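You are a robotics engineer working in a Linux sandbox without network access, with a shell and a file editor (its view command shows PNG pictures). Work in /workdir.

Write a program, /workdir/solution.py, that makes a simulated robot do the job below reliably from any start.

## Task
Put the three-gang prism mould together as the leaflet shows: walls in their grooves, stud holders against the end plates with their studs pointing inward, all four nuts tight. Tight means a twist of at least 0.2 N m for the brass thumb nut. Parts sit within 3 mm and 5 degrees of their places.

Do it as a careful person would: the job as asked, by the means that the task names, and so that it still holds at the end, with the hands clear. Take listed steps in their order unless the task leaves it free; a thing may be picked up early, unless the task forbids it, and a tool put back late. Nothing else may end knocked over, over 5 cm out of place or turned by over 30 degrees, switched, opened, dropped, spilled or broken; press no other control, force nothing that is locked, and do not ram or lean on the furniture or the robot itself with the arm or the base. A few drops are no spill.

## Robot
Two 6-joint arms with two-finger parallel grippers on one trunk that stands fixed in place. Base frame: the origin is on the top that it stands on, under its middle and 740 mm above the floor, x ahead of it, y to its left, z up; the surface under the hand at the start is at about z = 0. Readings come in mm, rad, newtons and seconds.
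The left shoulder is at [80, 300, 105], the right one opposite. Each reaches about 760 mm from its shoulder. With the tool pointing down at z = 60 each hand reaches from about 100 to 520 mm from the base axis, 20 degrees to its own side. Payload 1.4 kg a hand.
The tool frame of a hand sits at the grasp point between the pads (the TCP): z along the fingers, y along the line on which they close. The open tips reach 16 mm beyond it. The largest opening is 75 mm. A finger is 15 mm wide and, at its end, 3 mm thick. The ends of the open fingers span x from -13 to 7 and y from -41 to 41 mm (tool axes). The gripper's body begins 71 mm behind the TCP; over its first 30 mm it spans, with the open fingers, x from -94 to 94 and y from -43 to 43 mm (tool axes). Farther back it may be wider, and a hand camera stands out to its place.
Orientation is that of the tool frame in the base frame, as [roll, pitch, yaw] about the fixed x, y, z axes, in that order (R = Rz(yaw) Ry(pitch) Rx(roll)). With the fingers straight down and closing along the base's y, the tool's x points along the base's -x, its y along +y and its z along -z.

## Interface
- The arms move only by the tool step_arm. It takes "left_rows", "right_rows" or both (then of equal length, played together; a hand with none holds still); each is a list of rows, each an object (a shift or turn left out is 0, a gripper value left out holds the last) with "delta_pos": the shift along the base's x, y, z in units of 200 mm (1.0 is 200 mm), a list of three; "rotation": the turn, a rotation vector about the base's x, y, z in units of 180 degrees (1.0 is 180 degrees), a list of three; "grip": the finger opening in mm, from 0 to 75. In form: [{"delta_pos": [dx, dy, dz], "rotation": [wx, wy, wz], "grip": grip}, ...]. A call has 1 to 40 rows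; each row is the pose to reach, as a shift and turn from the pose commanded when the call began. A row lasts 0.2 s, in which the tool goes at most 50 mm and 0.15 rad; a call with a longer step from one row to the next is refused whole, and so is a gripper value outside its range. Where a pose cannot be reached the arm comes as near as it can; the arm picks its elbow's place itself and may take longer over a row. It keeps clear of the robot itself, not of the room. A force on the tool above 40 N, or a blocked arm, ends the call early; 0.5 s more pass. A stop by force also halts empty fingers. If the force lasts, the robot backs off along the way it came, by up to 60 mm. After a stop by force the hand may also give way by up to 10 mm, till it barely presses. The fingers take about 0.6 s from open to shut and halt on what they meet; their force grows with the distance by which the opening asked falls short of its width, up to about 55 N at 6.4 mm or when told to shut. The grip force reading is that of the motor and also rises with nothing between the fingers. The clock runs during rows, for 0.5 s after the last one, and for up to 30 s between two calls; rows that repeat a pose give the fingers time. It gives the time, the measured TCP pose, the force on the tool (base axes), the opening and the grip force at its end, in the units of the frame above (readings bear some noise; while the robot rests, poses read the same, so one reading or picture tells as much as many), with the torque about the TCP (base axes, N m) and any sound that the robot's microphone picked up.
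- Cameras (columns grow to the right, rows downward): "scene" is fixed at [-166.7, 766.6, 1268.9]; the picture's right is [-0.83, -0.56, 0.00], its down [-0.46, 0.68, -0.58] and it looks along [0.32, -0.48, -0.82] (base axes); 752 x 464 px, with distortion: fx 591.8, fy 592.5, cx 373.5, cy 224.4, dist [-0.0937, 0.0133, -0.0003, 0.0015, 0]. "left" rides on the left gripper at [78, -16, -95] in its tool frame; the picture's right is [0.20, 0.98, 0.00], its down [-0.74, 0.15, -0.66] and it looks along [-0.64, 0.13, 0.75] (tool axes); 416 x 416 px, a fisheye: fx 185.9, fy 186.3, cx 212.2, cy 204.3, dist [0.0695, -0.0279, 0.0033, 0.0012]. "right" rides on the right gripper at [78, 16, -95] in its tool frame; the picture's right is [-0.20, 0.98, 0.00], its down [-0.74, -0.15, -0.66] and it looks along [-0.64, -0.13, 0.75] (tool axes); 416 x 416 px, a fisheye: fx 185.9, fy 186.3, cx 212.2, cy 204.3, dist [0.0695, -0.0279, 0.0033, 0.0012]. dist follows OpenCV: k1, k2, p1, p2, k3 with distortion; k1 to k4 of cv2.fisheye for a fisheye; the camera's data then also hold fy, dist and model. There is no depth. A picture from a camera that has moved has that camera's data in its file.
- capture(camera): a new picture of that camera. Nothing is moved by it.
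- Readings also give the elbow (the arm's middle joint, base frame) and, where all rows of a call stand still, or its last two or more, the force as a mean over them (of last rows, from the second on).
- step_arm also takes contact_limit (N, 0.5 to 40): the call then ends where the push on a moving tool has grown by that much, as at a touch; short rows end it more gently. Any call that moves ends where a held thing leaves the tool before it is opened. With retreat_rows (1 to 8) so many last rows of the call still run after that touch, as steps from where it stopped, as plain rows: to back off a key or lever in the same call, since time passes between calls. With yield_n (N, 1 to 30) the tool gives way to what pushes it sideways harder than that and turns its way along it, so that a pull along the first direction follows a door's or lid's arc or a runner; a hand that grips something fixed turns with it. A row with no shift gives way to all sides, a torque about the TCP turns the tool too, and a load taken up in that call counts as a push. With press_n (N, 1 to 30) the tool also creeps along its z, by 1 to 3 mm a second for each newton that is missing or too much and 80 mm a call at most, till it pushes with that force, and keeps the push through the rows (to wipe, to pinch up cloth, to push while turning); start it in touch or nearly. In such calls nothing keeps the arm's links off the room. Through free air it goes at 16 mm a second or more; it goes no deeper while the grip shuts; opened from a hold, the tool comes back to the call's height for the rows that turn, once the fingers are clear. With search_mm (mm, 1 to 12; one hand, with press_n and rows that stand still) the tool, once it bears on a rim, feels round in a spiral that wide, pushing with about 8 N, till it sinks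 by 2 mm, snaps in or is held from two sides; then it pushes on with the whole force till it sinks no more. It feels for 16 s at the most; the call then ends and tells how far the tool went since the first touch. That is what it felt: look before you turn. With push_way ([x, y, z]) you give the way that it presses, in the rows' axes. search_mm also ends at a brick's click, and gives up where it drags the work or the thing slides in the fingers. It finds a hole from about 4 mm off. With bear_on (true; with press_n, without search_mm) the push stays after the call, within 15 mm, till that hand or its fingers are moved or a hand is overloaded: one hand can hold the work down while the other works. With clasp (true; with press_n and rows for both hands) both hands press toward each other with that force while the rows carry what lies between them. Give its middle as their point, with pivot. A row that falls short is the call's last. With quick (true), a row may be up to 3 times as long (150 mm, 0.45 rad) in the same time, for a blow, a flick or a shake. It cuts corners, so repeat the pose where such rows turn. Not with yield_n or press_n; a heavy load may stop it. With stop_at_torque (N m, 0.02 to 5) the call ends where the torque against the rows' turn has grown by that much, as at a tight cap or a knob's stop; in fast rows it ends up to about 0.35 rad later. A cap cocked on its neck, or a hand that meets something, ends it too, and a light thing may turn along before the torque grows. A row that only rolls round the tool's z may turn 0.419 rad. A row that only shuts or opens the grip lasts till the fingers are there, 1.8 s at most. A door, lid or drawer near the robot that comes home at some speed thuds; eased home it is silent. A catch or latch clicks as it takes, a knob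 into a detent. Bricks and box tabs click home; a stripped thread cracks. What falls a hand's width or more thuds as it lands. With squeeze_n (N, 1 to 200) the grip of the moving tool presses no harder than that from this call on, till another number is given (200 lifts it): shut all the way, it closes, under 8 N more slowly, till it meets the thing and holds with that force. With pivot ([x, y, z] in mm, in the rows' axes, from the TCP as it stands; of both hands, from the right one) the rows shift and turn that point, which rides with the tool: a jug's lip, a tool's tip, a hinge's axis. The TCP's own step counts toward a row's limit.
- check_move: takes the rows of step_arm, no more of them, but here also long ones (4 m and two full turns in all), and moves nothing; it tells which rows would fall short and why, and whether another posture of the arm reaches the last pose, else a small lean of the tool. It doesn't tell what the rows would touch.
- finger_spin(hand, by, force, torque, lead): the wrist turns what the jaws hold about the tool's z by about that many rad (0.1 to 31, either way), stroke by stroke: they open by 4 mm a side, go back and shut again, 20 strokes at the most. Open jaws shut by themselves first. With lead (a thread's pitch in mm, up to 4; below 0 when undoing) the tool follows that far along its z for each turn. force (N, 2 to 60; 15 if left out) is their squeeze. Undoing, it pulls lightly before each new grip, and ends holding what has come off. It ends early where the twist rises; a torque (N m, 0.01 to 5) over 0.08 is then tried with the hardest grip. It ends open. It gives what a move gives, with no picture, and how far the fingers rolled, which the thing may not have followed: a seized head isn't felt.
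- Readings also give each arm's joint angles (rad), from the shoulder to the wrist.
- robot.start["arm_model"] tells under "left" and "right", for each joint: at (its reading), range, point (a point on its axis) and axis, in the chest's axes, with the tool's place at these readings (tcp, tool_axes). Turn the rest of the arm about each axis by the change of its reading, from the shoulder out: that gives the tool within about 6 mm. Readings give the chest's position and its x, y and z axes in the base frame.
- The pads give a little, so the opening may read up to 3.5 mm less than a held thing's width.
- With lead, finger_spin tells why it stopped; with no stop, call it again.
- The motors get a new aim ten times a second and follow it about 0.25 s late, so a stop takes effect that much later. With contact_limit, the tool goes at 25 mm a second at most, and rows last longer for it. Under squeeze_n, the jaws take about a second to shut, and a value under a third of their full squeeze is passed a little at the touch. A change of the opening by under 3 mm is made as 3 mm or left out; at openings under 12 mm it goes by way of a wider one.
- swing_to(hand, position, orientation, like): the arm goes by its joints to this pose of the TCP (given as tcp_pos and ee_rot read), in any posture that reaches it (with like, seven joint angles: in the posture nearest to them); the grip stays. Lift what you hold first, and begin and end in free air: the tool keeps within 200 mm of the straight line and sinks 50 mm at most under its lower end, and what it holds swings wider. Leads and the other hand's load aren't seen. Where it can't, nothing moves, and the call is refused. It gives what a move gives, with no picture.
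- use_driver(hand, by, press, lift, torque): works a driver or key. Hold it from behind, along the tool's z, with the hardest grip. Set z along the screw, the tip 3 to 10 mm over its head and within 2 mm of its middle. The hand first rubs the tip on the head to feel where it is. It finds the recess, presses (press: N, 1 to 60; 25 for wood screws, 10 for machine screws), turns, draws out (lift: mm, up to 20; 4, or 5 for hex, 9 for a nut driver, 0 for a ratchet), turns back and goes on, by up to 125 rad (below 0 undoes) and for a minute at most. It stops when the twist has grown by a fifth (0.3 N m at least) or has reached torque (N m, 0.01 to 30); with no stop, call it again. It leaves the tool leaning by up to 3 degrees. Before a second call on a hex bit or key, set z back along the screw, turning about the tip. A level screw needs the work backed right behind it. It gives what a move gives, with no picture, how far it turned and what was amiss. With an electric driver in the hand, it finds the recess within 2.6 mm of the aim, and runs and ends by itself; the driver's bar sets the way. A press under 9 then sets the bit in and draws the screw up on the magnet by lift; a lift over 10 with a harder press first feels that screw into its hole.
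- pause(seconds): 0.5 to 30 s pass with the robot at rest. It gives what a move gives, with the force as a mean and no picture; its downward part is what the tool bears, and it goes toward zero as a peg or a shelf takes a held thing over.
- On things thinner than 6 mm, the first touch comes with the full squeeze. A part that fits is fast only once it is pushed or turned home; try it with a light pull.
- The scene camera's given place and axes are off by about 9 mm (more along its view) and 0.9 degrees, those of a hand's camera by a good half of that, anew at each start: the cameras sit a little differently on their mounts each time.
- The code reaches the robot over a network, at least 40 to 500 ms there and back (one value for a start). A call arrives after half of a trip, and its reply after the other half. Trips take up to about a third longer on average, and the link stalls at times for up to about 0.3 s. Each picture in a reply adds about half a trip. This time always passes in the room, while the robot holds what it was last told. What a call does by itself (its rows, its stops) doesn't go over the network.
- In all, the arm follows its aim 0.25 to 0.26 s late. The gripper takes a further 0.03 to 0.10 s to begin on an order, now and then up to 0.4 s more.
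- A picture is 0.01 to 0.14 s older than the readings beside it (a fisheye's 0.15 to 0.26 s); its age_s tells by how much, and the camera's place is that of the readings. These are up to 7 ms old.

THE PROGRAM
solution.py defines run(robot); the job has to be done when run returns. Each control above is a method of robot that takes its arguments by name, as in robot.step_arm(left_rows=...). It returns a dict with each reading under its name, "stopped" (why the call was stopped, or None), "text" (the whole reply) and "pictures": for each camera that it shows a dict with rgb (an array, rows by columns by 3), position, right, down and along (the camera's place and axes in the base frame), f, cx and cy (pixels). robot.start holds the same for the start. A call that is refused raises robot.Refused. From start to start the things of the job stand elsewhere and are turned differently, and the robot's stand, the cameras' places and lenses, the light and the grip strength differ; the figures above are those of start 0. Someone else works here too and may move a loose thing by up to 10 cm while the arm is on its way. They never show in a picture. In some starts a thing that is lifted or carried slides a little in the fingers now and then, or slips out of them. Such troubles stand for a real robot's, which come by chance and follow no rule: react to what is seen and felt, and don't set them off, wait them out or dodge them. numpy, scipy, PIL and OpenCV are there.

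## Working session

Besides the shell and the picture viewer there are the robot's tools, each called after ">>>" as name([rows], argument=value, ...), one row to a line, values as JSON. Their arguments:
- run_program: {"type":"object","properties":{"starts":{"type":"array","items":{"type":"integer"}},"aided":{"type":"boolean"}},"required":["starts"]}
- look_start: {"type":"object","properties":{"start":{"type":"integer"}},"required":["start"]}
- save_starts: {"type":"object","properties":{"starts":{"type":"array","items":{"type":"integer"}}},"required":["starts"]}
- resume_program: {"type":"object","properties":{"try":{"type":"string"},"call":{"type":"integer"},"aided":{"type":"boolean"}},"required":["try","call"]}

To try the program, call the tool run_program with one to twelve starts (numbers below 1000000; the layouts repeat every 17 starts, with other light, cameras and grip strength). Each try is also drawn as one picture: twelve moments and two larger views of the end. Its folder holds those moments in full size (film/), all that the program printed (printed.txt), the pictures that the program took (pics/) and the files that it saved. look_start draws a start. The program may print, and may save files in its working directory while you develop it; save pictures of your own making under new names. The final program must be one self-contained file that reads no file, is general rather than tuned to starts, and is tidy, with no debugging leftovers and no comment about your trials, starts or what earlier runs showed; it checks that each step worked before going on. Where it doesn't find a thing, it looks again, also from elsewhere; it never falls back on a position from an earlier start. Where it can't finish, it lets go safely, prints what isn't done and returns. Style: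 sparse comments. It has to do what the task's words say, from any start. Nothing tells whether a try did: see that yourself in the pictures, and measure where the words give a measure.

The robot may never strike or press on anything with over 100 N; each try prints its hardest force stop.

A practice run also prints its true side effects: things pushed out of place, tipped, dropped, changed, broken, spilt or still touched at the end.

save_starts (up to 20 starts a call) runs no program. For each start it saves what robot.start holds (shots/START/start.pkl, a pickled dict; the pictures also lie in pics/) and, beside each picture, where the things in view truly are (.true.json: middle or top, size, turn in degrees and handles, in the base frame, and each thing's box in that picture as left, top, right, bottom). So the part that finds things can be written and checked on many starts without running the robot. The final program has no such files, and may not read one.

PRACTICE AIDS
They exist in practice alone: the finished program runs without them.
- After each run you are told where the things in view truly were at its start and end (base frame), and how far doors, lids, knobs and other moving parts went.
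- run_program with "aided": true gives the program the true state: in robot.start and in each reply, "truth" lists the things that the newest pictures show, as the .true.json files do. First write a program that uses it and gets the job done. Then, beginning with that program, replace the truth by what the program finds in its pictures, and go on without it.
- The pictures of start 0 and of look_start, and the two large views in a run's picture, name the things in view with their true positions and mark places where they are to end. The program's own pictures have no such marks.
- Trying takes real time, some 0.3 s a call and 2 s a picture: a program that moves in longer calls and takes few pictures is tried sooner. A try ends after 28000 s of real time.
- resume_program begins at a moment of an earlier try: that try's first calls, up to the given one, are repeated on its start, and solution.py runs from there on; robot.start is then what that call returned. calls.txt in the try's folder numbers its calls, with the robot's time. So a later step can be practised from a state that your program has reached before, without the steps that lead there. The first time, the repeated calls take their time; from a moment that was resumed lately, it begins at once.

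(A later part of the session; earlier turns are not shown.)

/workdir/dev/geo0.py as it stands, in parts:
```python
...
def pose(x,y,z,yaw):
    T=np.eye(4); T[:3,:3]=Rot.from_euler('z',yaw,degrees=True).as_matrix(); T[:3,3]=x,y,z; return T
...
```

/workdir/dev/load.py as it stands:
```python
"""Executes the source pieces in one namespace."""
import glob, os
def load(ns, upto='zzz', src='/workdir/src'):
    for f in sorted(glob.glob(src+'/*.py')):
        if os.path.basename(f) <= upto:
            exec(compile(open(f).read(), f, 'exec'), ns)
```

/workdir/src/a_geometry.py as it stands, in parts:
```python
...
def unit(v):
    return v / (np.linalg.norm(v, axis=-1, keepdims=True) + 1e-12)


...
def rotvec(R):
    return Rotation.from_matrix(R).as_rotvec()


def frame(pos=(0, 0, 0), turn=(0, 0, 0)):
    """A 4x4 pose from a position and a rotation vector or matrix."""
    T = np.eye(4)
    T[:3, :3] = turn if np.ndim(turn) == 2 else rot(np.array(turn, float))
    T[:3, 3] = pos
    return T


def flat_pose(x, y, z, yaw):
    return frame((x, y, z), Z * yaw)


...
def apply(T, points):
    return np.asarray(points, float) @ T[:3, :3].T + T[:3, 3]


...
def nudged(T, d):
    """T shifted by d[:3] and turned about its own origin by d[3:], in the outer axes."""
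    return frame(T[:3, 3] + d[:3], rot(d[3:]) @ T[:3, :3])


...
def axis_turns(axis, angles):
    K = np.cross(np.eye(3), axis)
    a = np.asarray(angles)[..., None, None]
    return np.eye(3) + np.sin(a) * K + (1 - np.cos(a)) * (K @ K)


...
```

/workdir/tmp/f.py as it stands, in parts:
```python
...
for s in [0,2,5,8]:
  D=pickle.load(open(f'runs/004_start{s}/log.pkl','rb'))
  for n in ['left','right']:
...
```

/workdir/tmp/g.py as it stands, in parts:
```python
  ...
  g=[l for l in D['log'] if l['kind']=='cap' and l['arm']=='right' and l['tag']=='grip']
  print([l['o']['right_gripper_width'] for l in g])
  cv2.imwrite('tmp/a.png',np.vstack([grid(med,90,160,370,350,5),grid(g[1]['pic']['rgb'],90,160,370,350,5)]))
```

View /workdir/tmp/a.png

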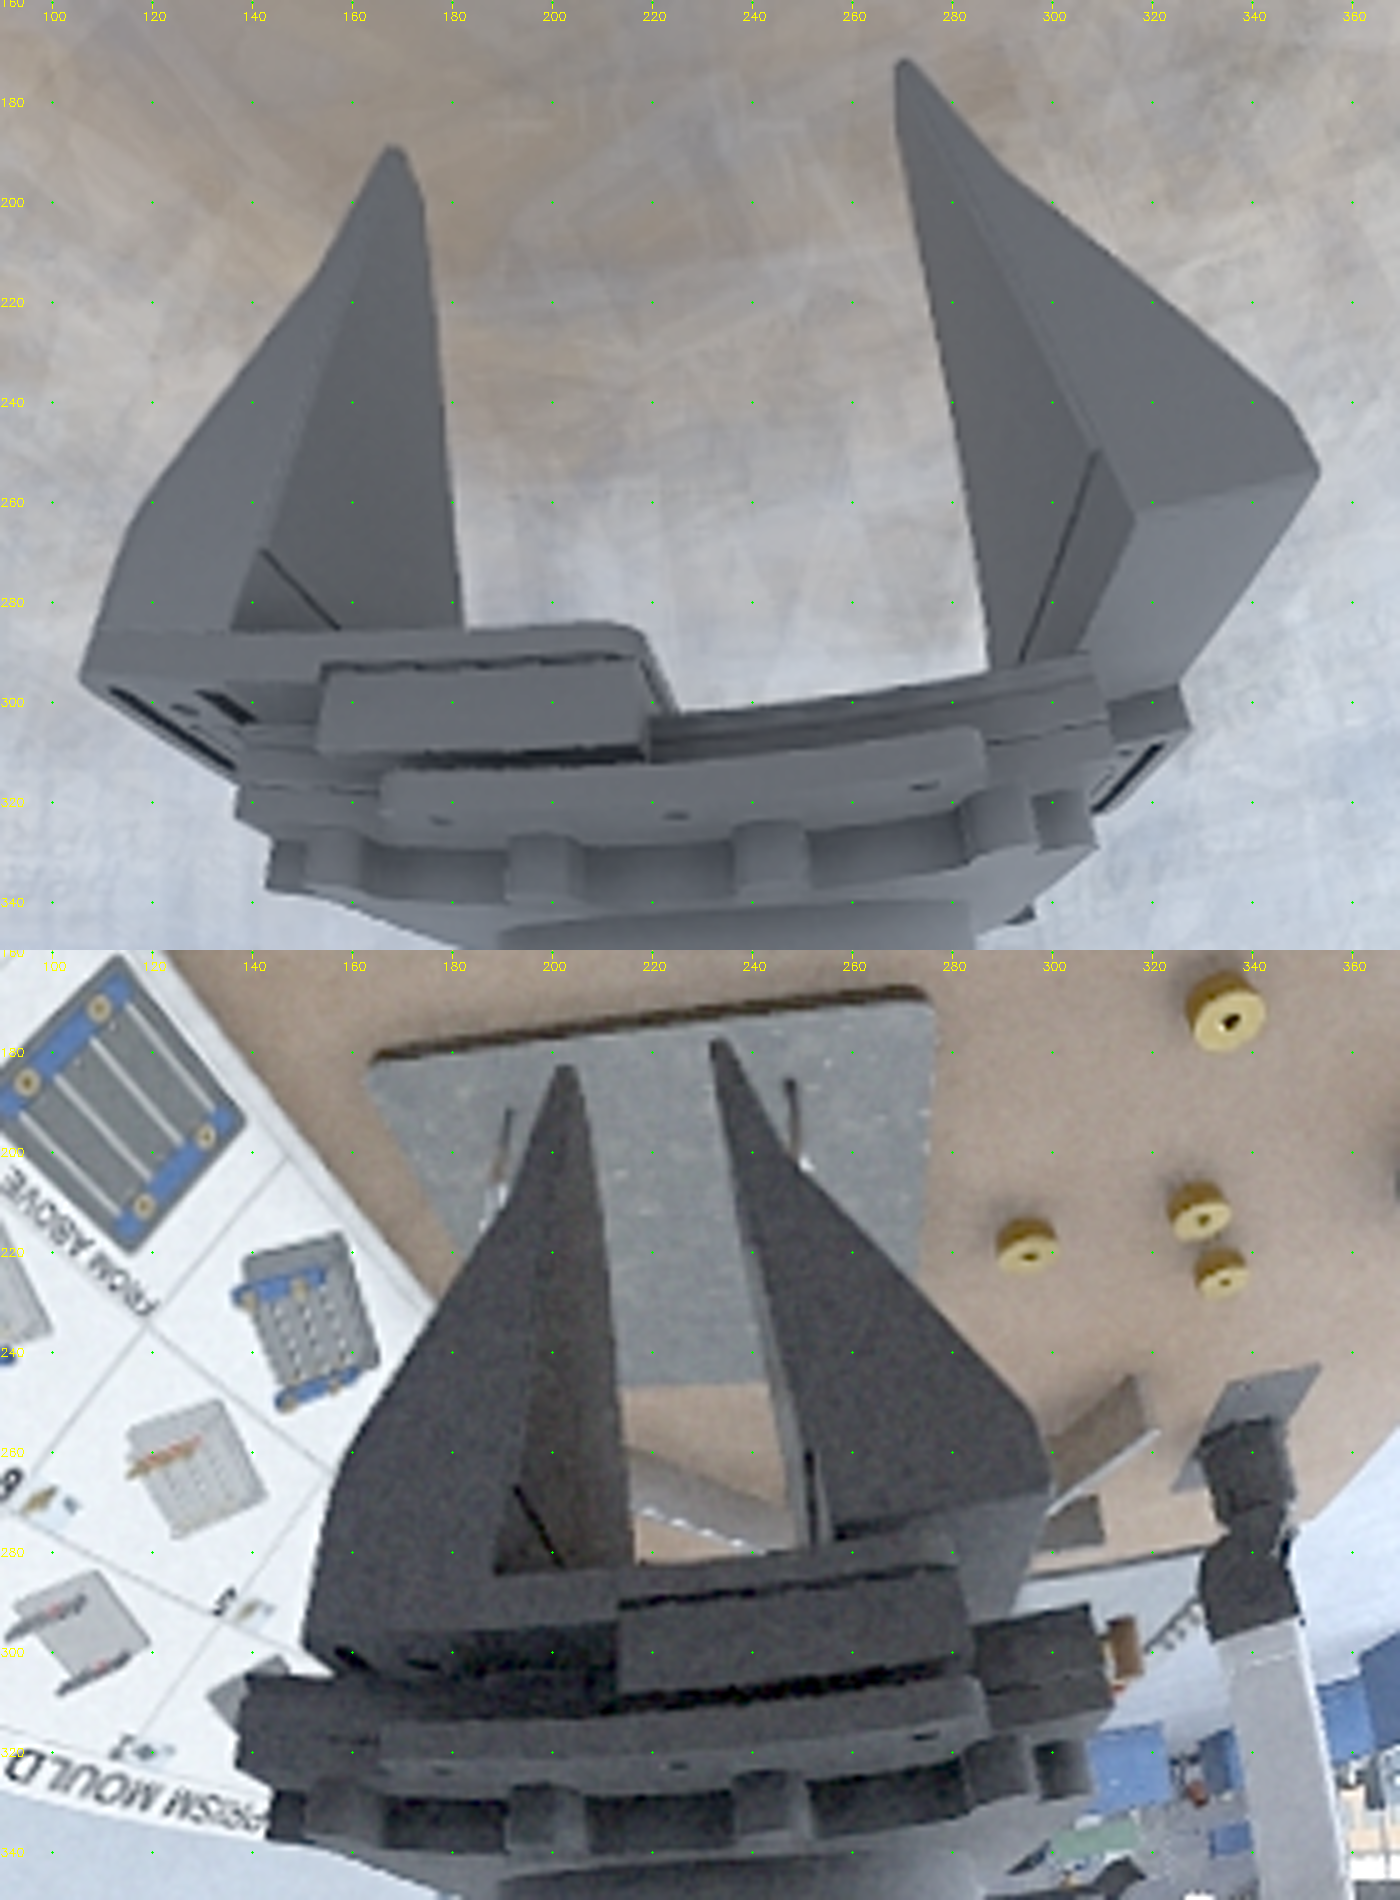

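```bash
cd /workdir; cat > src/b_shapes.py <<'EOF'


# ---------------------------------------------------------------- shapes of the parts (mm)

PLATE, HEIGHT, BAR = 10.0, 40.0, 10.0
STUD_X, STUD_Y, STUD_TOP = 95.0, 50.0, 68.0
GROOVES = (-75.0, -25.0, 25.0, 75.0)
BAYS = (-50.0, 0.0, 50.0)


class Shape:
    """Edge samples for fitting to pictures, and boxes that stand for the solid."""

    def __init__(self, spacing=3.0):
        self.spacing = spacing
        self.samples = np.zeros((0, 4, 3))
        self.tags = np.zeros(0, "U8")
        self.rods = []
        self.boxes = np.zeros((0, 2, 3))

    def add(self, tag, *columns):
        rows = np.stack(np.broadcast_arrays(*columns), 1).astype(float)
        self.samples = np.concatenate([self.samples, rows])
        self.tags = np.concatenate([self.tags, [tag] * len(rows)])

    def edge(self, a, b, face, other, tag):
        a, b = np.array(a, float), np.array(b, float)
        length = np.linalg.norm(b - a)
        n = max(1, int(round((length - 2) / self.spacing)))
        t = 0.5 + (np.arange(n) - (n - 1) / 2) * max(length - 2, 0) / n / length
        self.add(tag, a + t[:, None] * (b - a), unit(b - a), face, other)

    def ring(self, centre, radius, face, tag, outward=True):
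        n = max(10, int(2 * np.pi * radius / self.spacing))
        u = unit(np.cross(face, (0.3, 0.5, 0.7)))
        radial = axis_turns(face, np.arange(n) * 2 * np.pi / n) @ u
        self.add(tag, centre + radius * radial, np.cross(face, radial), face, radial if outward else face)

    def prism(self, outline, low, high):
        """An upright prism over a counter-clockwise outline."""
        corners = np.c_[np.array(outline, float), np.zeros(len(outline))]
        along = unit(np.roll(corners, -1, 0) - corners)
        sides = np.cross(along, Z)
        for i, a in enumerate(corners):
            b = corners[(i + 1) % len(corners)]
            self.edge(a + high * Z, b + high * Z, Z, sides[i], "top")
            self.edge(a + low * Z, b + low * Z, -Z, sides[i], "foot")
            if np.cross(along[i - 1], along[i])[2] > 0.9:
                self.edge(a + low * Z, a + high * Z, sides[i - 1], sides[i], "upright")

    def box(self, low, high):
        self.boxes = np.concatenate([self.boxes, [[low, high]]])

    def block(self, x, y, low, high):
        self.prism([(-x, -y), (x, -y), (x, y), (-x, y)], low, high)
        self.box((-x, -y, low), (x, y, high))

    def rod(self, a, b, radius, tag="rod"):
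        self.rods.append((np.array(a, float), np.array(b, float), radius, tag))

    def edges_from(self, eye):
        """Points, tangents and tags of the edges that face an eye given in the shape's frame."""
        P, tangent, face, other = np.moveaxis(self.samples, 1, 0)
        sight = unit(eye - P)
        shown = np.maximum(np.sum(face * sight, 1), np.sum(other * sight, 1)) > 0.02
        parts = [(P[shown], tangent[shown], self.tags[shown])]
        for a, b, radius, tag in self.rods:
            axis = unit(b - a)
            out = (eye - a) - axis * ((eye - a) @ axis)
            c = radius / max(np.linalg.norm(out), radius * 1.001)
            n = max(2, int(np.linalg.norm(b - a) / self.spacing))
            line = a + ((np.arange(n) + 0.5) / n)[:, None] * (b - a)
            for s in (-1, 1):
                rim = radius * (c * unit(out) + s * np.sqrt(1 - c * c) * np.cross(axis, unit(out)))
                parts.append((line + rim, np.tile(axis, (n, 1)), np.array([tag] * n)))
        return [np.concatenate(column) for column in zip(*parts)]


def rounded(x, y, radius):
    return [((x - radius) * sx + radius * np.cos(a), (y - radius) * sy + radius * np.sin(a))
            for k, (sx, sy) in enumerate([(1, 1), (-1, 1), (-1, -1), (1, -1)])
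            for a in (k + np.linspace(0, 1, 4)) * np.pi / 2]


def make_shapes():
    """Every long part lies along its x; a part's origin is the middle of its foot."""
    base = Shape(4.0)
    base.prism(rounded(125, 100, 8), 0, PLATE)
    base.box((-123, -98, 0), (123, 98, PLATE))
    for x in (-STUD_X, STUD_X):
        for y in (-STUD_Y, STUD_Y):
            base.rod((x, y, PLATE + 1), (x, y, STUD_TOP - 2), 3.0)
            base.box((x - 2, y - 2, PLATE), (x + 2, y + 2, STUD_TOP))

    end = Shape()
    notches = [c for g in GROOVES[::-1] for c in ((g + 5.5, 7), (g + 5.5, 3), (g - 5.5, 3), (g - 5.5, 7))]
    end.prism([(-88, -7), (88, -7), (88, 7)] + notches + [(-88, 7)], 0, HEIGHT)
    end.box((-88, -7, 0), (88, 3, HEIGHT))
    limits = [-88] + [g + s for g in GROOVES for s in (-5.5, 5.5)] + [88]
    for a, b in zip(limits[::2], limits[1::2]):
        end.box((a, 2, 0), (b, 7, HEIGHT))

    bar = Shape()
    bar.block(88, 15, 0, BAR)
    for x in (-STUD_Y, STUD_Y):
        end.ring(np.array((x, 0, HEIGHT)), 3.5, Z, "hole", outward=False)
        bar.ring(np.array((x, 0, BAR)), 3.5, Z, "hole", outward=False)

    wall = Shape()
    wall.block(91.5, 5, 0, HEIGHT)

    holder = Shape(2.0)
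    holder.block(19.5, 4, 0, 39)
    holder.rod((0, 5, 19.5), (0, 18, 19.5), 3.0)
    holder.box((-2, 4, 17.5), (2, 19, 21.5))

    nut = Shape(2.0)
    nut.ring(16 * Z, 13, Z, "top")
    nut.ring(0 * Z, 13, -Z, "foot")
    nut.ring(16 * Z, 3.2, Z, "hole", outward=False)
    nut.rod(Z, 15 * Z, 13, "upright")
    nut.box((-11.5, -5.5, 0), (11.5, 5.5, 16))
    nut.box((-5.5, -11.5, 0), (5.5, 11.5, 16))
    nut.box((-9, -9, 0), (9, 9, 16))
    return dict(base=base, end=end, wall=wall, holder=holder, bar=bar, nut=nut)


SHAPES = make_shapes()


def blocked(points, eye, boxes):
    """Which points the boxes hide from the eye."""
    d = (eye - points)[:, None]
    d = np.where(np.abs(d) < 1e-9, 1e-9, d)
    a = (boxes[:, 0] + 0.25 - points[:, None]) / d
    b = (boxes[:, 1] - 0.25 - points[:, None]) / d
    enter, leave = np.minimum(a, b).max(-1), np.maximum(a, b).min(-1)
    return ((enter < leave) & (leave > 0) & (enter < 1)).any(1)
EOF
cat > src/c_view.py <<'EOF'


# ---------------------------------------------------------------- pictures and edge fitting

def sample(image, uv):
    flat = uv.reshape(-1, 2).astype(np.float32)
    pad = -len(flat) % 512
    grid = np.concatenate([flat, np.zeros((pad, 2), np.float32)]).reshape(-1, 512, 2)
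    values = cv2.remap(image, grid, None, cv2.INTER_LINEAR, borderMode=cv2.BORDER_REPLICATE)
    return values.reshape((-1,) + image.shape[2:])[:len(flat)].reshape(uv.shape[:-1] + image.shape[2:])


class View:
    """A picture with its lens, its pose and a mask of the pixels that show the room."""

    def __init__(self, picture):
        self.rgb = np.asarray(picture["rgb"])
        self.fisheye = picture.get("model") == "fisheye"
        self.focal = np.array([picture["f"], picture.get("fy", picture["f"])])
        self.centre = np.array([picture["cx"], picture["cy"]])
        self.dist = np.array(picture.get("dist", np.zeros(5)), float)
        u, _, vt = np.linalg.svd(np.stack([picture["right"], picture["down"], picture["along"]], 1))
        self.pose = frame(picture["position"], u @ vt)
        h, w = self.rgb.shape[:2]
        self.mask = np.zeros((h, w), np.uint8)
        self.mask[3:-3, 3:-3] = 1
        if self.fisheye:
            v, u = np.mgrid[:h, :w]
            self.mask &= np.hypot(u - self.centre[0], v - self.centre[1]) < 1.13 * self.focal[0]
        self.image = self.rgb.astype(np.float32)

    def project(self, P):
        """Pixels of points given in the camera's frame."""
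        x, y, z, k = P[..., 0], P[..., 1], P[..., 2], self.dist
        if self.fisheye:
            r = np.hypot(x, y) + 1e-9
            angle = np.minimum(np.arctan2(r, z), 1.6)
            t = angle * angle
            scale = angle * (1 + t * (k[0] + t * (k[1] + t * (k[2] + t * k[3])))) / r
            return np.stack([x * scale, y * scale], -1) * self.focal + self.centre
        a, b = np.clip(x / np.maximum(z, 1), -1.2, 1.2), np.clip(y / np.maximum(z, 1), -1.2, 1.2)
        t = a * a + b * b
        scale = 1 + t * (k[0] + t * (k[1] + t * k[4]))
        return np.stack([a * scale + 2 * k[2] * a * b + k[3] * (t + 2 * a * a),
                         b * scale + 2 * k[3] * a * b + k[2] * (t + 2 * b * b)], -1) * self.focal + self.centre

    def pixels(self, points):
        return self.project(apply(inv(self.pose), points))

    def rays(self, uv):
        """Unit directions, in the camera's frame, of pixels."""
        uv = np.asarray(uv, float)
        guess = (uv - self.centre) / self.focal
        for _ in range(8):
            r = np.linalg.norm(guess, axis=-1, keepdims=True) + 1e-9
            ray = np.concatenate([guess * np.sin(r) / r, np.cos(r)] if self.fisheye else [guess, np.ones_like(r)], -1)
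            guess = guess + (uv - self.project(100 * ray)) / self.focal
        return unit(ray)

    def shows(self, uv):
        h, w = self.mask.shape
        u, v = np.rint(uv[..., 0]).astype(int), np.rint(uv[..., 1]).astype(int)
        return self.mask[np.clip(v, 0, h - 1), np.clip(u, 0, w - 1)] > 0


class Edges:
    """The edges of some parts as a view should show them, and the steps in colour found across them."""
    STEP = 0.5

    def __init__(self, view, parts, others, pivot, reach):
        eye = view.pose[:3, 3]
        columns = []
        for shape, T in parts:
            P, tangent, tags = shape.edges_from(apply(inv(T), eye))
            columns.append((apply(T, P), tangent @ T[:3, :3].T, tags))
        P, tangent, tags = [np.concatenate(c) for c in zip(*columns)]
        keep = view.shows(view.pixels(P))
        for shape, T in list(parts) + list(others):
            if len(shape.boxes):
                keep[keep] = ~blocked(apply(inv(T), P[keep]), apply(inv(T), eye), shape.boxes)
        P, tangent, tags = P[keep], tangent[keep], tags[keep]
        uv = view.pixels(P)
        slope = np.stack([view.pixels(P + 0.01 * e) - uv for e in (X, Y, Z)], -1) / 0.01
        along = np.einsum("nij,nj->ni", slope, tangent)
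        stretch = np.linalg.norm(along, axis=1)
        along = unit(along)
        normal = along[:, ::-1] * (1, -1)
        g = np.einsum("ni,nij->nj", normal, slope)
        self.points, self.tags, self.uv, self.normal, self.stretch = P, tags, uv, normal, stretch
        self.jacobian = np.c_[g, np.cross(P - pivot, g)]
        self.offsets = np.arange(-reach - 1, reach + 1.01, self.STEP)
        if not len(P):
            self.strength = np.zeros((0, len(self.offsets)))
            self.weight = np.zeros(0)
            return
        line = uv[:, None] + self.offsets[:, None] * normal[:, None]
        spread = np.clip(stretch, 0.7, 1.5)[:, None, None] * along[:, None]
        spread[tags == "hole"] *= 0.5
        profile = sum(sample(view.image, line + s * spread) for s in (-1, 0, 1)) / 3
        profile = cv2.GaussianBlur(profile, (7, 1), 1.0)
        change = np.gradient(profile, self.STEP, axis=1)
        light = change.mean(-1)
        tint = change - light[..., None] * profile / (profile.mean(-1, keepdims=True) + 5)
        level = np.sqrt(profile.mean(-1).mean(-1, keepdims=True) / 100 + 0.2)
        self.strength = np.sqrt(light ** 2 + 4 * np.mean(tint ** 2, -1)) / level * view.shows(line)
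        self.profile = profile
        self.weight = np.clip(stretch * 1.2, 0.05, 1) * self.apart()

    def apart(self):
        """Low for samples that run too close beside another edge to be told from it."""
        d = self.uv[None] - self.uv[:, None]
        across = np.abs(np.einsum("ijk,ik->ij", d, self.normal))
        beside = (np.sum(d * d, -1) - across ** 2 < (2.2 * np.maximum(self.stretch, 0.5)[:, None]) ** 2)
        beside &= (np.abs(self.normal @ self.normal.T) > 0.8) & (across > 0.45)
        nearest = np.where(beside, across, 9).min(1)
        return np.clip((nearest - 1.5) / 2.5, 0.1, 1)

    def peaks(self, count=4):
        """Offsets and strengths of the strongest steps across each sample."""
        s = self.strength
        mid, left, right = s[:, 1:-1], s[:, :-2], s[:, 2:]
        height = np.where((mid >= left) & (mid > right) & (left > 0) & (right > 0), mid, 0)
        place = self.offsets[1:-1] + self.STEP * 0.5 * (left - right) / np.minimum(left - 2 * mid + right, -1e-6)
        best = np.argsort(-height, 1)[:, :count]
        return np.take_along_axis(place, best, 1), np.take_along_axis(height, best, 1)


def clearness(strength):
    return strength ** 2 / (strength ** 2 + 4.0 ** 2)


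def search(edges, spread, rng, centre):
    """The nudge, from a normal prior with this square root of its covariance, that best lays the edges on steps."""
    n = spread.shape[1]
    J = np.concatenate([e.jacobian for e in edges])
    weight = np.concatenate([np.clip(e.stretch, 0.05, 1) for e in edges])
    pick = rng.permutation(len(J))[:260]
    field = np.concatenate([clearness(e.strength) for e in edges])[pick].astype(np.float32)
    offsets, weight = edges[0].offsets, weight[pick] / weight[pick].sum()
    start, J = J[pick] @ centre, J[pick] @ spread
    rows = np.arange(len(pick))
    size = np.sqrt(np.mean(np.sum(J * J, 1)))
    kept, scatter = np.zeros((1, n)), 1.0
    for blur in np.geomspace(max(size / 3, 0.8), 0.6, 5):
        soft = cv2.GaussianBlur(field, (0, 0), blur / Edges.STEP, sigmaY=0.01) * np.sqrt(1 + blur * blur)
        tries = kept[rng.integers(len(kept), size=900)] + scatter * rng.normal(size=(900, n)) * rng.random((900, 1)) ** 0.3
        tries = np.vstack([kept, tries])
        index = np.rint((start + tries @ J.T - offsets[0]) / Edges.STEP).astype(int)
        score = soft[rows, np.clip(index, 0, len(offsets) - 1)] @ weight - 0.004 * np.sum(tries * tries, 1)
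        kept = tries[np.argsort(-score)[:25]]
        scatter = min(1.0, 1.1 * blur / max(size, 0.5))
    return centre + spread @ kept[0]


class Fit:
    """Moves parts as one body, within a prior given as a 6 x n square root of a covariance, onto a picture's edges."""

    def __init__(self, views, parts, spread, pivot, others=(), seek=True):
        self.pivot, self.spread = np.array(pivot, float), spread
        self.nudge = np.zeros(6)
        self.support = self.seen = 0.0
        self.info = np.zeros((6, 6))
        rng = np.random.default_rng(0)
        look = lambda reach: [Edges(v, [(s, self.moved(T)) for s, T in parts], others, self.pivot + self.nudge[:3], reach)
                              for v in views]
        self.edges = look(4)
        J = np.concatenate([e.jacobian for e in self.edges])
        if len(J) < 8:
            return
        if seek:
            size = np.percentile(np.linalg.norm(J @ spread, axis=1), 80)
            self.nudge = search(look(int(np.clip(2.5 * size + 2, 4, 40))), spread, rng, self.nudge)
        for widths in ((2.0, 1.5, 1.2), (1.2, 1.0, 0.8), (0.8, 0.7)):
            self.edges = look(4)
            if sum(len(e.uv) for e in self.edges) < 8:
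                self.support = self.seen = 0.0
                return
            self.refine(widths)

    def moved(self, T):
        centre = frame(self.pivot)
        return nudged(centre, self.nudge) @ inv(centre) @ T

    def refine(self, widths):
        edges = [e for e in self.edges if len(e.uv)]
        J = np.concatenate([e.jacobian for e in edges])
        weight = np.concatenate([e.weight for e in edges])
        place, height = [np.concatenate(c) for c in zip(*[e.peaks() for e in edges])]
        rows, step = np.arange(len(J)), np.zeros(6)
        A = J @ self.spread
        now = np.linalg.lstsq(self.spread, self.nudge, rcond=None)[0]
        for width in np.repeat(widths, 2):
            miss = place - (J @ step)[:, None]
            trust = clearness(height) / (1 + (miss / width) ** 2) ** 2
            best = np.argmax(trust * (0.5 + height / (height.max(1, keepdims=True) + 1e-6)), 1)
            w = weight * trust[rows, best] / 0.8 ** 2
            u = np.linalg.solve(A.T @ (w[:, None] * A) + np.eye(len(now)), A.T @ (w * place[rows, best]) - now)
            step = self.spread @ u
        self.nudge = np.r_[self.nudge[:3] + step[:3], rotvec(rot(step[3:]) @ rot(self.nudge[3:]))]
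        self.info = J.T @ (w[:, None] * J)
        self.miss = miss[rows, best]
        self.hit = (np.abs(self.miss) < 1.0) * np.clip(height[rows, best] / 2.0 - 0.5, 0, 1)
        self.tags = np.concatenate([e.tags for e in edges])
        self.points = np.concatenate([e.points for e in edges])
        self.weight = weight
        self.seen = weight.sum()
        self.support = weight @ self.hit / self.seen


def prior(shift, turn):
    """Independent standard deviations in mm and degrees, each one number or three."""
    sigma = np.r_[np.ones(3) * shift, np.ones(3) * turn * DEG]
    return np.diag(sigma)[:, sigma > 0]
EOF
cat > dev/viz.py <<'EOF'
def up(rgb,S,gamma=0.8):
    im=(255*(rgb/255.)**gamma).astype(np.uint8)
    return cv2.resize(im,None,fx=S,fy=S,interpolation=cv2.INTER_CUBIC)[...,::-1].copy()
def dots(im,uv,S,col,r=1):
    for p in uv: cv2.circle(im,(int(((p[0]+.5)*S-.5)*16),int(((p[1]+.5)*S-.5)*16)),int(r*16),col,-1,cv2.LINE_AA,4)
def draw_fit(im,f,S,k=0,r=1):
    if not f.seen: return
    n=[len(e.uv) for e in f.edges]; a=sum(n[:k]); e=f.edges[k]; h=f.hit[a:a+n[k]]
    dots(im,e.uv[h>.5],S,(0,255,0),r); dots(im,e.uv[h<=.5],S,(0,0,255),r)
def draw_parts(im,view,parts,S,col=(0,255,255),others=(),r=1):
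    if parts: dots(im,Edges(view,parts,others,np.zeros(3),2).uv,S,col,r)
def label(im,t,y=14): cv2.putText(im,str(t),(2,y),0,.45,(0,255,255),1,cv2.LINE_AA); return im
def tile(ims,cols,out):
    h=max(i.shape[0] for i in ims); w=max(i.shape[1] for i in ims)
    W=np.zeros((h*((len(ims)+cols-1)//cols),w*min(cols,len(ims)),3),np.uint8)
    for k,i in enumerate(ims): W[k//cols*h:k//cols*h+i.shape[0],k%cols*w:k%cols*w+i.shape[1]]=i
    cv2.imwrite(out,W)
KIND={'studded base plate':'base','grooved end plate':'end','mould wall':'wall','brass stud holder':'holder','blue clamp bar':'bar','brass thumb nut':'nut'}
def truth_parts(things):
    out=[]
    for t in things:
        k=KIND.get(t['name']); 
        if k is None: continue
        x,y,z=t['centre']; yaw=t['yaw']*DEG; z0=t['foot_top_z'][0]
        if k in('end','bar','holder'): yaw-=np.pi/2
        T=flat_pose(x,y,z0,yaw)
        if k=='holder': T=T@frame((0,-7.5,0))
        out.append((k,T,t))
    return out
EOF
cat > dev/pre.py <<'EOF'
import sys,pickle,time,glob,json; sys.path.insert(0,'/workdir/dev')
from load import load; load(globals())
exec(open('/workdir/dev/viz.py').read())
np.set_printoptions(precision=2,suppress=True,linewidth=200)
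EOF
cat > tmp/fing.py <<'EOF'
exec(open('dev/pre.py').read())
D=pickle.load(open('runs/004_start0/log.pkl','rb'))
l=[l for l in D['log'] if l['kind']=='cap' and l['arm']=='right'][0]
v=View(l['pic'])
al=unit(np.array([-.643,-.133,.7545])); ri=unit(np.array([-.203,.979,0])); ri=unit(ri-al*(al@ri))
C=frame((78,16,-95),np.stack([ri,np.cross(al,ri),al],1))
pts={'A tip':(-1,(168.5,188.5),(202.7,182.3)),'A farkink':(-1,(174.3,201),(207.5,193)),'A outkink':(-1,(153,214),(189,209)),'A out2':(-1,(116,264),(158,263)),'A root':(-1,(105.5,295.5),(150,298.5)),'A pad':(-1,(142,269.5),(192.5,266.5)),
'B tip':(1,(270.3,171.3),(233.3,177.3)),'B outkink':(1,(290,193.5),(249,202)),'B out2':(1,(347,241),(296,253)),'B corner':(1,(353.7,253.5),(300.5,267.5)),'B incorner':(1,(316.5,262.5),(256.5,276)),'B pad':(1,(309,250),(251.5,260))}
for k,(s,a,b) in pts.items():
    A=np.zeros((3,3)); r=np.zeros(3)
    for uv,g in((a,75),(b,19.9)):
        d=C[:3,:3]@v.rays(uv); o=C[:3,3]-Y*s*g/2; M=np.eye(3)-np.outer(d,d); A+=M; r+=M@o
    print(k,np.linalg.solve(A,r))
for k,(s,uv) in {'A far':(-1,(182.3,285.5)),'A far2':(-1,(174.3,201)),'A near':(-1,(136,285.5)),'A near2':(-1,(163,205)),'B far':(1,(287,291)),'B far2':(1,(269,184)),'B near':(1,(316.5,262.5)),'B near2':(1,(280,190))}.items():
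    d=C[:3,:3]@v.rays(uv); o=C[:3,3]-Y*s*37.5; print(k,o-d*o[1]/d[1])
EOF
python3 tmp/fing.py
```

```text
A tip [ 2.23  2.99 20.76]
A farkink [-7.23  4.86 17.61]
A outkink [-3.1  -7.21 -0.62]
A out2 [  2.18 -18.6  -45.38]
A root [  1.26 -19.67 -64.74]
A pad [  3.02   0.84 -49.76]
B tip [ 2.97  6.26 19.43]
B outkink [-1.16 13.68 -4.49]
B out2 [  2.44  29.98 -49.51]
B corner [  2.91  29.73 -57.43]
B incorner [  2.97   9.94 -57.66]
B pad [  2.73   8.87 -49.73]
A far [-58.95   0.   -30.08]
A far2 [-16.69   0.    28.42]
A near [  3.56   0.   -59.18]
A near2 [-1.51  0.    6.16]
B far [-27.63   0.   -55.99]
B far2 [ 8.17  0.   -2.32]
B near [ 26.82   0.   -69.09]
B near2 [ 21.22   0.   -25.69]
```

```bash
cd /workdir; cat > tmp/fing2.py <<'EOF'
exec(open('dev/pre.py').read())
from scipy.optimize import least_squares
def nominal(n):
    s=1 if n=='right' else -1
    al=unit(np.array([-.643,-.133*s,.7545])); ri=unit(np.array([-.203*s,.979,0])); ri=unit(ri-al*(al@ri))
    return frame((78,16*s,-95),np.stack([ri,np.cross(al,ri),al],1))
cams=[]
for s in [0,2,5,8]:
    D=pickle.load(open(f'runs/004_start{s}/log.pkl','rb'))
    for n in ['left','right']:
        ls=[l for l in D['log'] if l['kind']=='cap' and l['arm']==n and l['tag']=='grip']
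        vs=[(View(l['pic']),l['o'][n+'_gripper_width']) for l in ls[:3]]
        ls=[l for l in D['log'] if l['kind']=='cap' and l['arm']==n and l['tag']=='view']
        p=dict(ls[0]['pic']); p['rgb']=np.mean([l['pic']['rgb'] for l in ls],0); vs.append((View(p),75.))
        cams.append((n,vs))
    del D
for s in range(17):
    if s in (0,2,5,8): continue
    d=pickle.load(open(f'shots/{s}/start.pkl','rb'))
    for n in ['left','right']: cams.append((n,[(View(d['pictures'][n]),75.)]))
# vertices: x,u,z
V0=np.array([[0,0,16],[0,2.5,16],[-1,10,-5],[0,25,-50],[0,25,-58],[-4,0,16],[-11,0,9],[-42,0,-48.]])
SEG=[(0,1),(1,2),(2,3),(5,6),(6,7),(0,5)]
def pts(V,g,side,a,b,t):
    P=V[a]+t[:,None]*(V[b]-V[a]); return np.c_[P[:,0],side*(P[:,1]+g/2),P[:,2]]
def shape(V,g):
    S=Shape(2.0)
    for side in(-1,1):
        for a,b in SEG:
            A,B=pts(V,g,side,a,b,np.array([0,1.])); S.edge(A,B,X,X,'f')
    return S
V=V0.copy(); M=np.zeros((len(cams),6))
for i,(n,vs) in enumerate(cams):
    v=vs[-1][0]; v.pose=nominal(n)
    f=Fit([v],[(shape(V,75),np.eye(4))],prior(3.5,.3),(0,0,0)); M[i]=f.nudge
for it,R in enumerate([3,2,1.5,1.2]):
    obs=[]
    for i,(n,vs) in enumerate(cams):
        Tc=inv(nominal(n))@frame(M[i,:3],M[i,3:])
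        for v,g in vs:
            for side in(-1,1):
                for a,b in SEG:
                    near=side*(1 if n=='right' else -1)>0
                    if a>=5 and near and g<60 or (a>=5 and g<15) or ((a,b)==(0,5) and near and g<60): continue
                    L=np.linalg.norm(V[a]-V[b]); t=np.linspace(.15,.85,max(1,int(L/4))) if L>8 else np.array([.5])
                    uv=v.project(apply(Tc,pts(V,g,side,a,b,t))); u2=v.project(apply(Tc,pts(V,g,side,a,b,t+.01))); nn=unit(u2-uv)[:,::-1]*(1,-1)
                    o=np.arange(-R-1,R+1.01,.25); pr=sample(v.image,uv[:,None]+o[:,None]*nn[:,None]).mean(-1)
                    gr=np.abs(np.gradient(cv2.GaussianBlur(pr,(13,1),2.),axis=1)); k=gr[:,4:-4].argmax(1)+4; r=np.arange(len(k))
                    off=o[k]+.25*.5*(gr[r,k-1]-gr[r,k+1])/np.minimum(gr[r,k-1]-2*gr[r,k]+gr[r,k+1],-1e-6)
                    ok=(gr[r,k]>1.5)&(k>4)&(k<len(o)-5)
                    for j in np.where(ok)[0]: obs.append((i,g,side,a,b,t[j],*(uv[j]+off[j]*nn[j]),*nn[j]))
    O=np.array(obs); ci=O[:,0].astype(int); ia=O[:,3].astype(int); ib=O[:,4].astype(int)
    Ci=np.array([inv(nominal(n)) for n,_ in cams])
    def res(x):
        V=x[:24].reshape(8,3); M=x[24:].reshape(-1,6)
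        P=V[ia]+O[:,5:6]*(V[ib]-V[ia]); P=np.c_[P[:,0],O[:,2]*(P[:,1]+O[:,1]/2),P[:,2]]
        P=np.einsum('nij,nj->ni',rot(M[:,3:])[ci],P)+M[ci,:3]; P=np.einsum('nij,nj->ni',Ci[ci,:3,:3],P)+Ci[ci,:3,3]
        r=np.sum((v.project(P)-O[:,6:8])*O[:,8:10],1)/.5
        r=np.sign(r)*np.sqrt(2*np.log1p(r*r/2))
        return np.r_[r,(M/np.r_[3,3,3,.006,.006,.006]).ravel(),(V-V0).ravel()/4,V[[0,5,6,7],1]/.3,(V[0,2]-V[1,2])/.3,(V[0,2]-V[5,2])/.3]
    s=least_squares(res,np.r_[V.ravel(),M.ravel()],max_nfev=12,x_scale='jac'); V=s.x[:24].reshape(8,3); M=s.x[24:].reshape(-1,6)
    print(len(O),np.sqrt(np.mean(s.fun[:len(O)]**2))*.5)
print(V); print(M[:,:3].mean(0),M[:,:3].std(0),M[:,3:].mean(0)/DEG,M[:,3:].std(0)/DEG); print(np.c_[M[:,:3],M[:,3:]/DEG][:10])
pickle.dump((V,M),open('tmp/fing.pkl','wb'))
ims=[]
for i in(0,1):
  n,vs=cams[i]
  for v,g in (vs[3],vs[1],vs[2]):
    v.pose=inv(frame(M[i,:3],M[i,3:]))@nominal(n); im=up(v.rgb,3); dots(im,v.pixels(shape(V,g).samples[:,0]),3,(0,255,0)); ims.append(im[480:900,330:1020])
tile(ims,3,'tmp/a.png')
EOF
time python3 tmp/fing2.py
```

```text
2742 0.3513669700916722
3506 0.3236186728337553
3459 0.30481305855942253
2979 0.2592278336113649
[[  4.73  -0.03  16.68]
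 [  6.19   2.12  16.64]
 [  6.21   7.07 -11.14]
 [  6.61  23.11 -50.57]
 [ -0.    25.   -58.  ]
 [ -5.11  -0.07  16.63]
 [-16.77  -0.04   4.25]
 [-46.63   1.72 -30.43]]
[0.22 0.14 0.13] [3.44 3.06 4.45] [0.05 0.   0.05] [0.24 0.21 0.19]
[[  0.52  -3.62 -11.99   0.06  -0.03   0.11]
 [ -2.2    4.72   2.51   0.41  -0.12   0.34]
 [  1.07   1.04  -9.51  -0.07  -0.35   0.14]
 [  4.84  -5.54  -5.97   0.14  -0.37   0.41]
 [  2.43   1.63  -3.12  -0.41   0.24  -0.18]
 [ -3.78  -1.02   0.55   0.64  -0.52   0.02]
 [ -6.23  -0.3   -1.53  -0.05   0.16  -0.01]
 [ -3.51   5.35   2.15   0.22  -0.06  -0.04]
 [ -2.86  -2.77   7.02  -0.29   0.1   -0.02]
 [ -2.7   -5.17   2.33   0.32   0.32  -0.12]]
real	0m17.770s
user	0m28.852s
sys	0m0.500s
```

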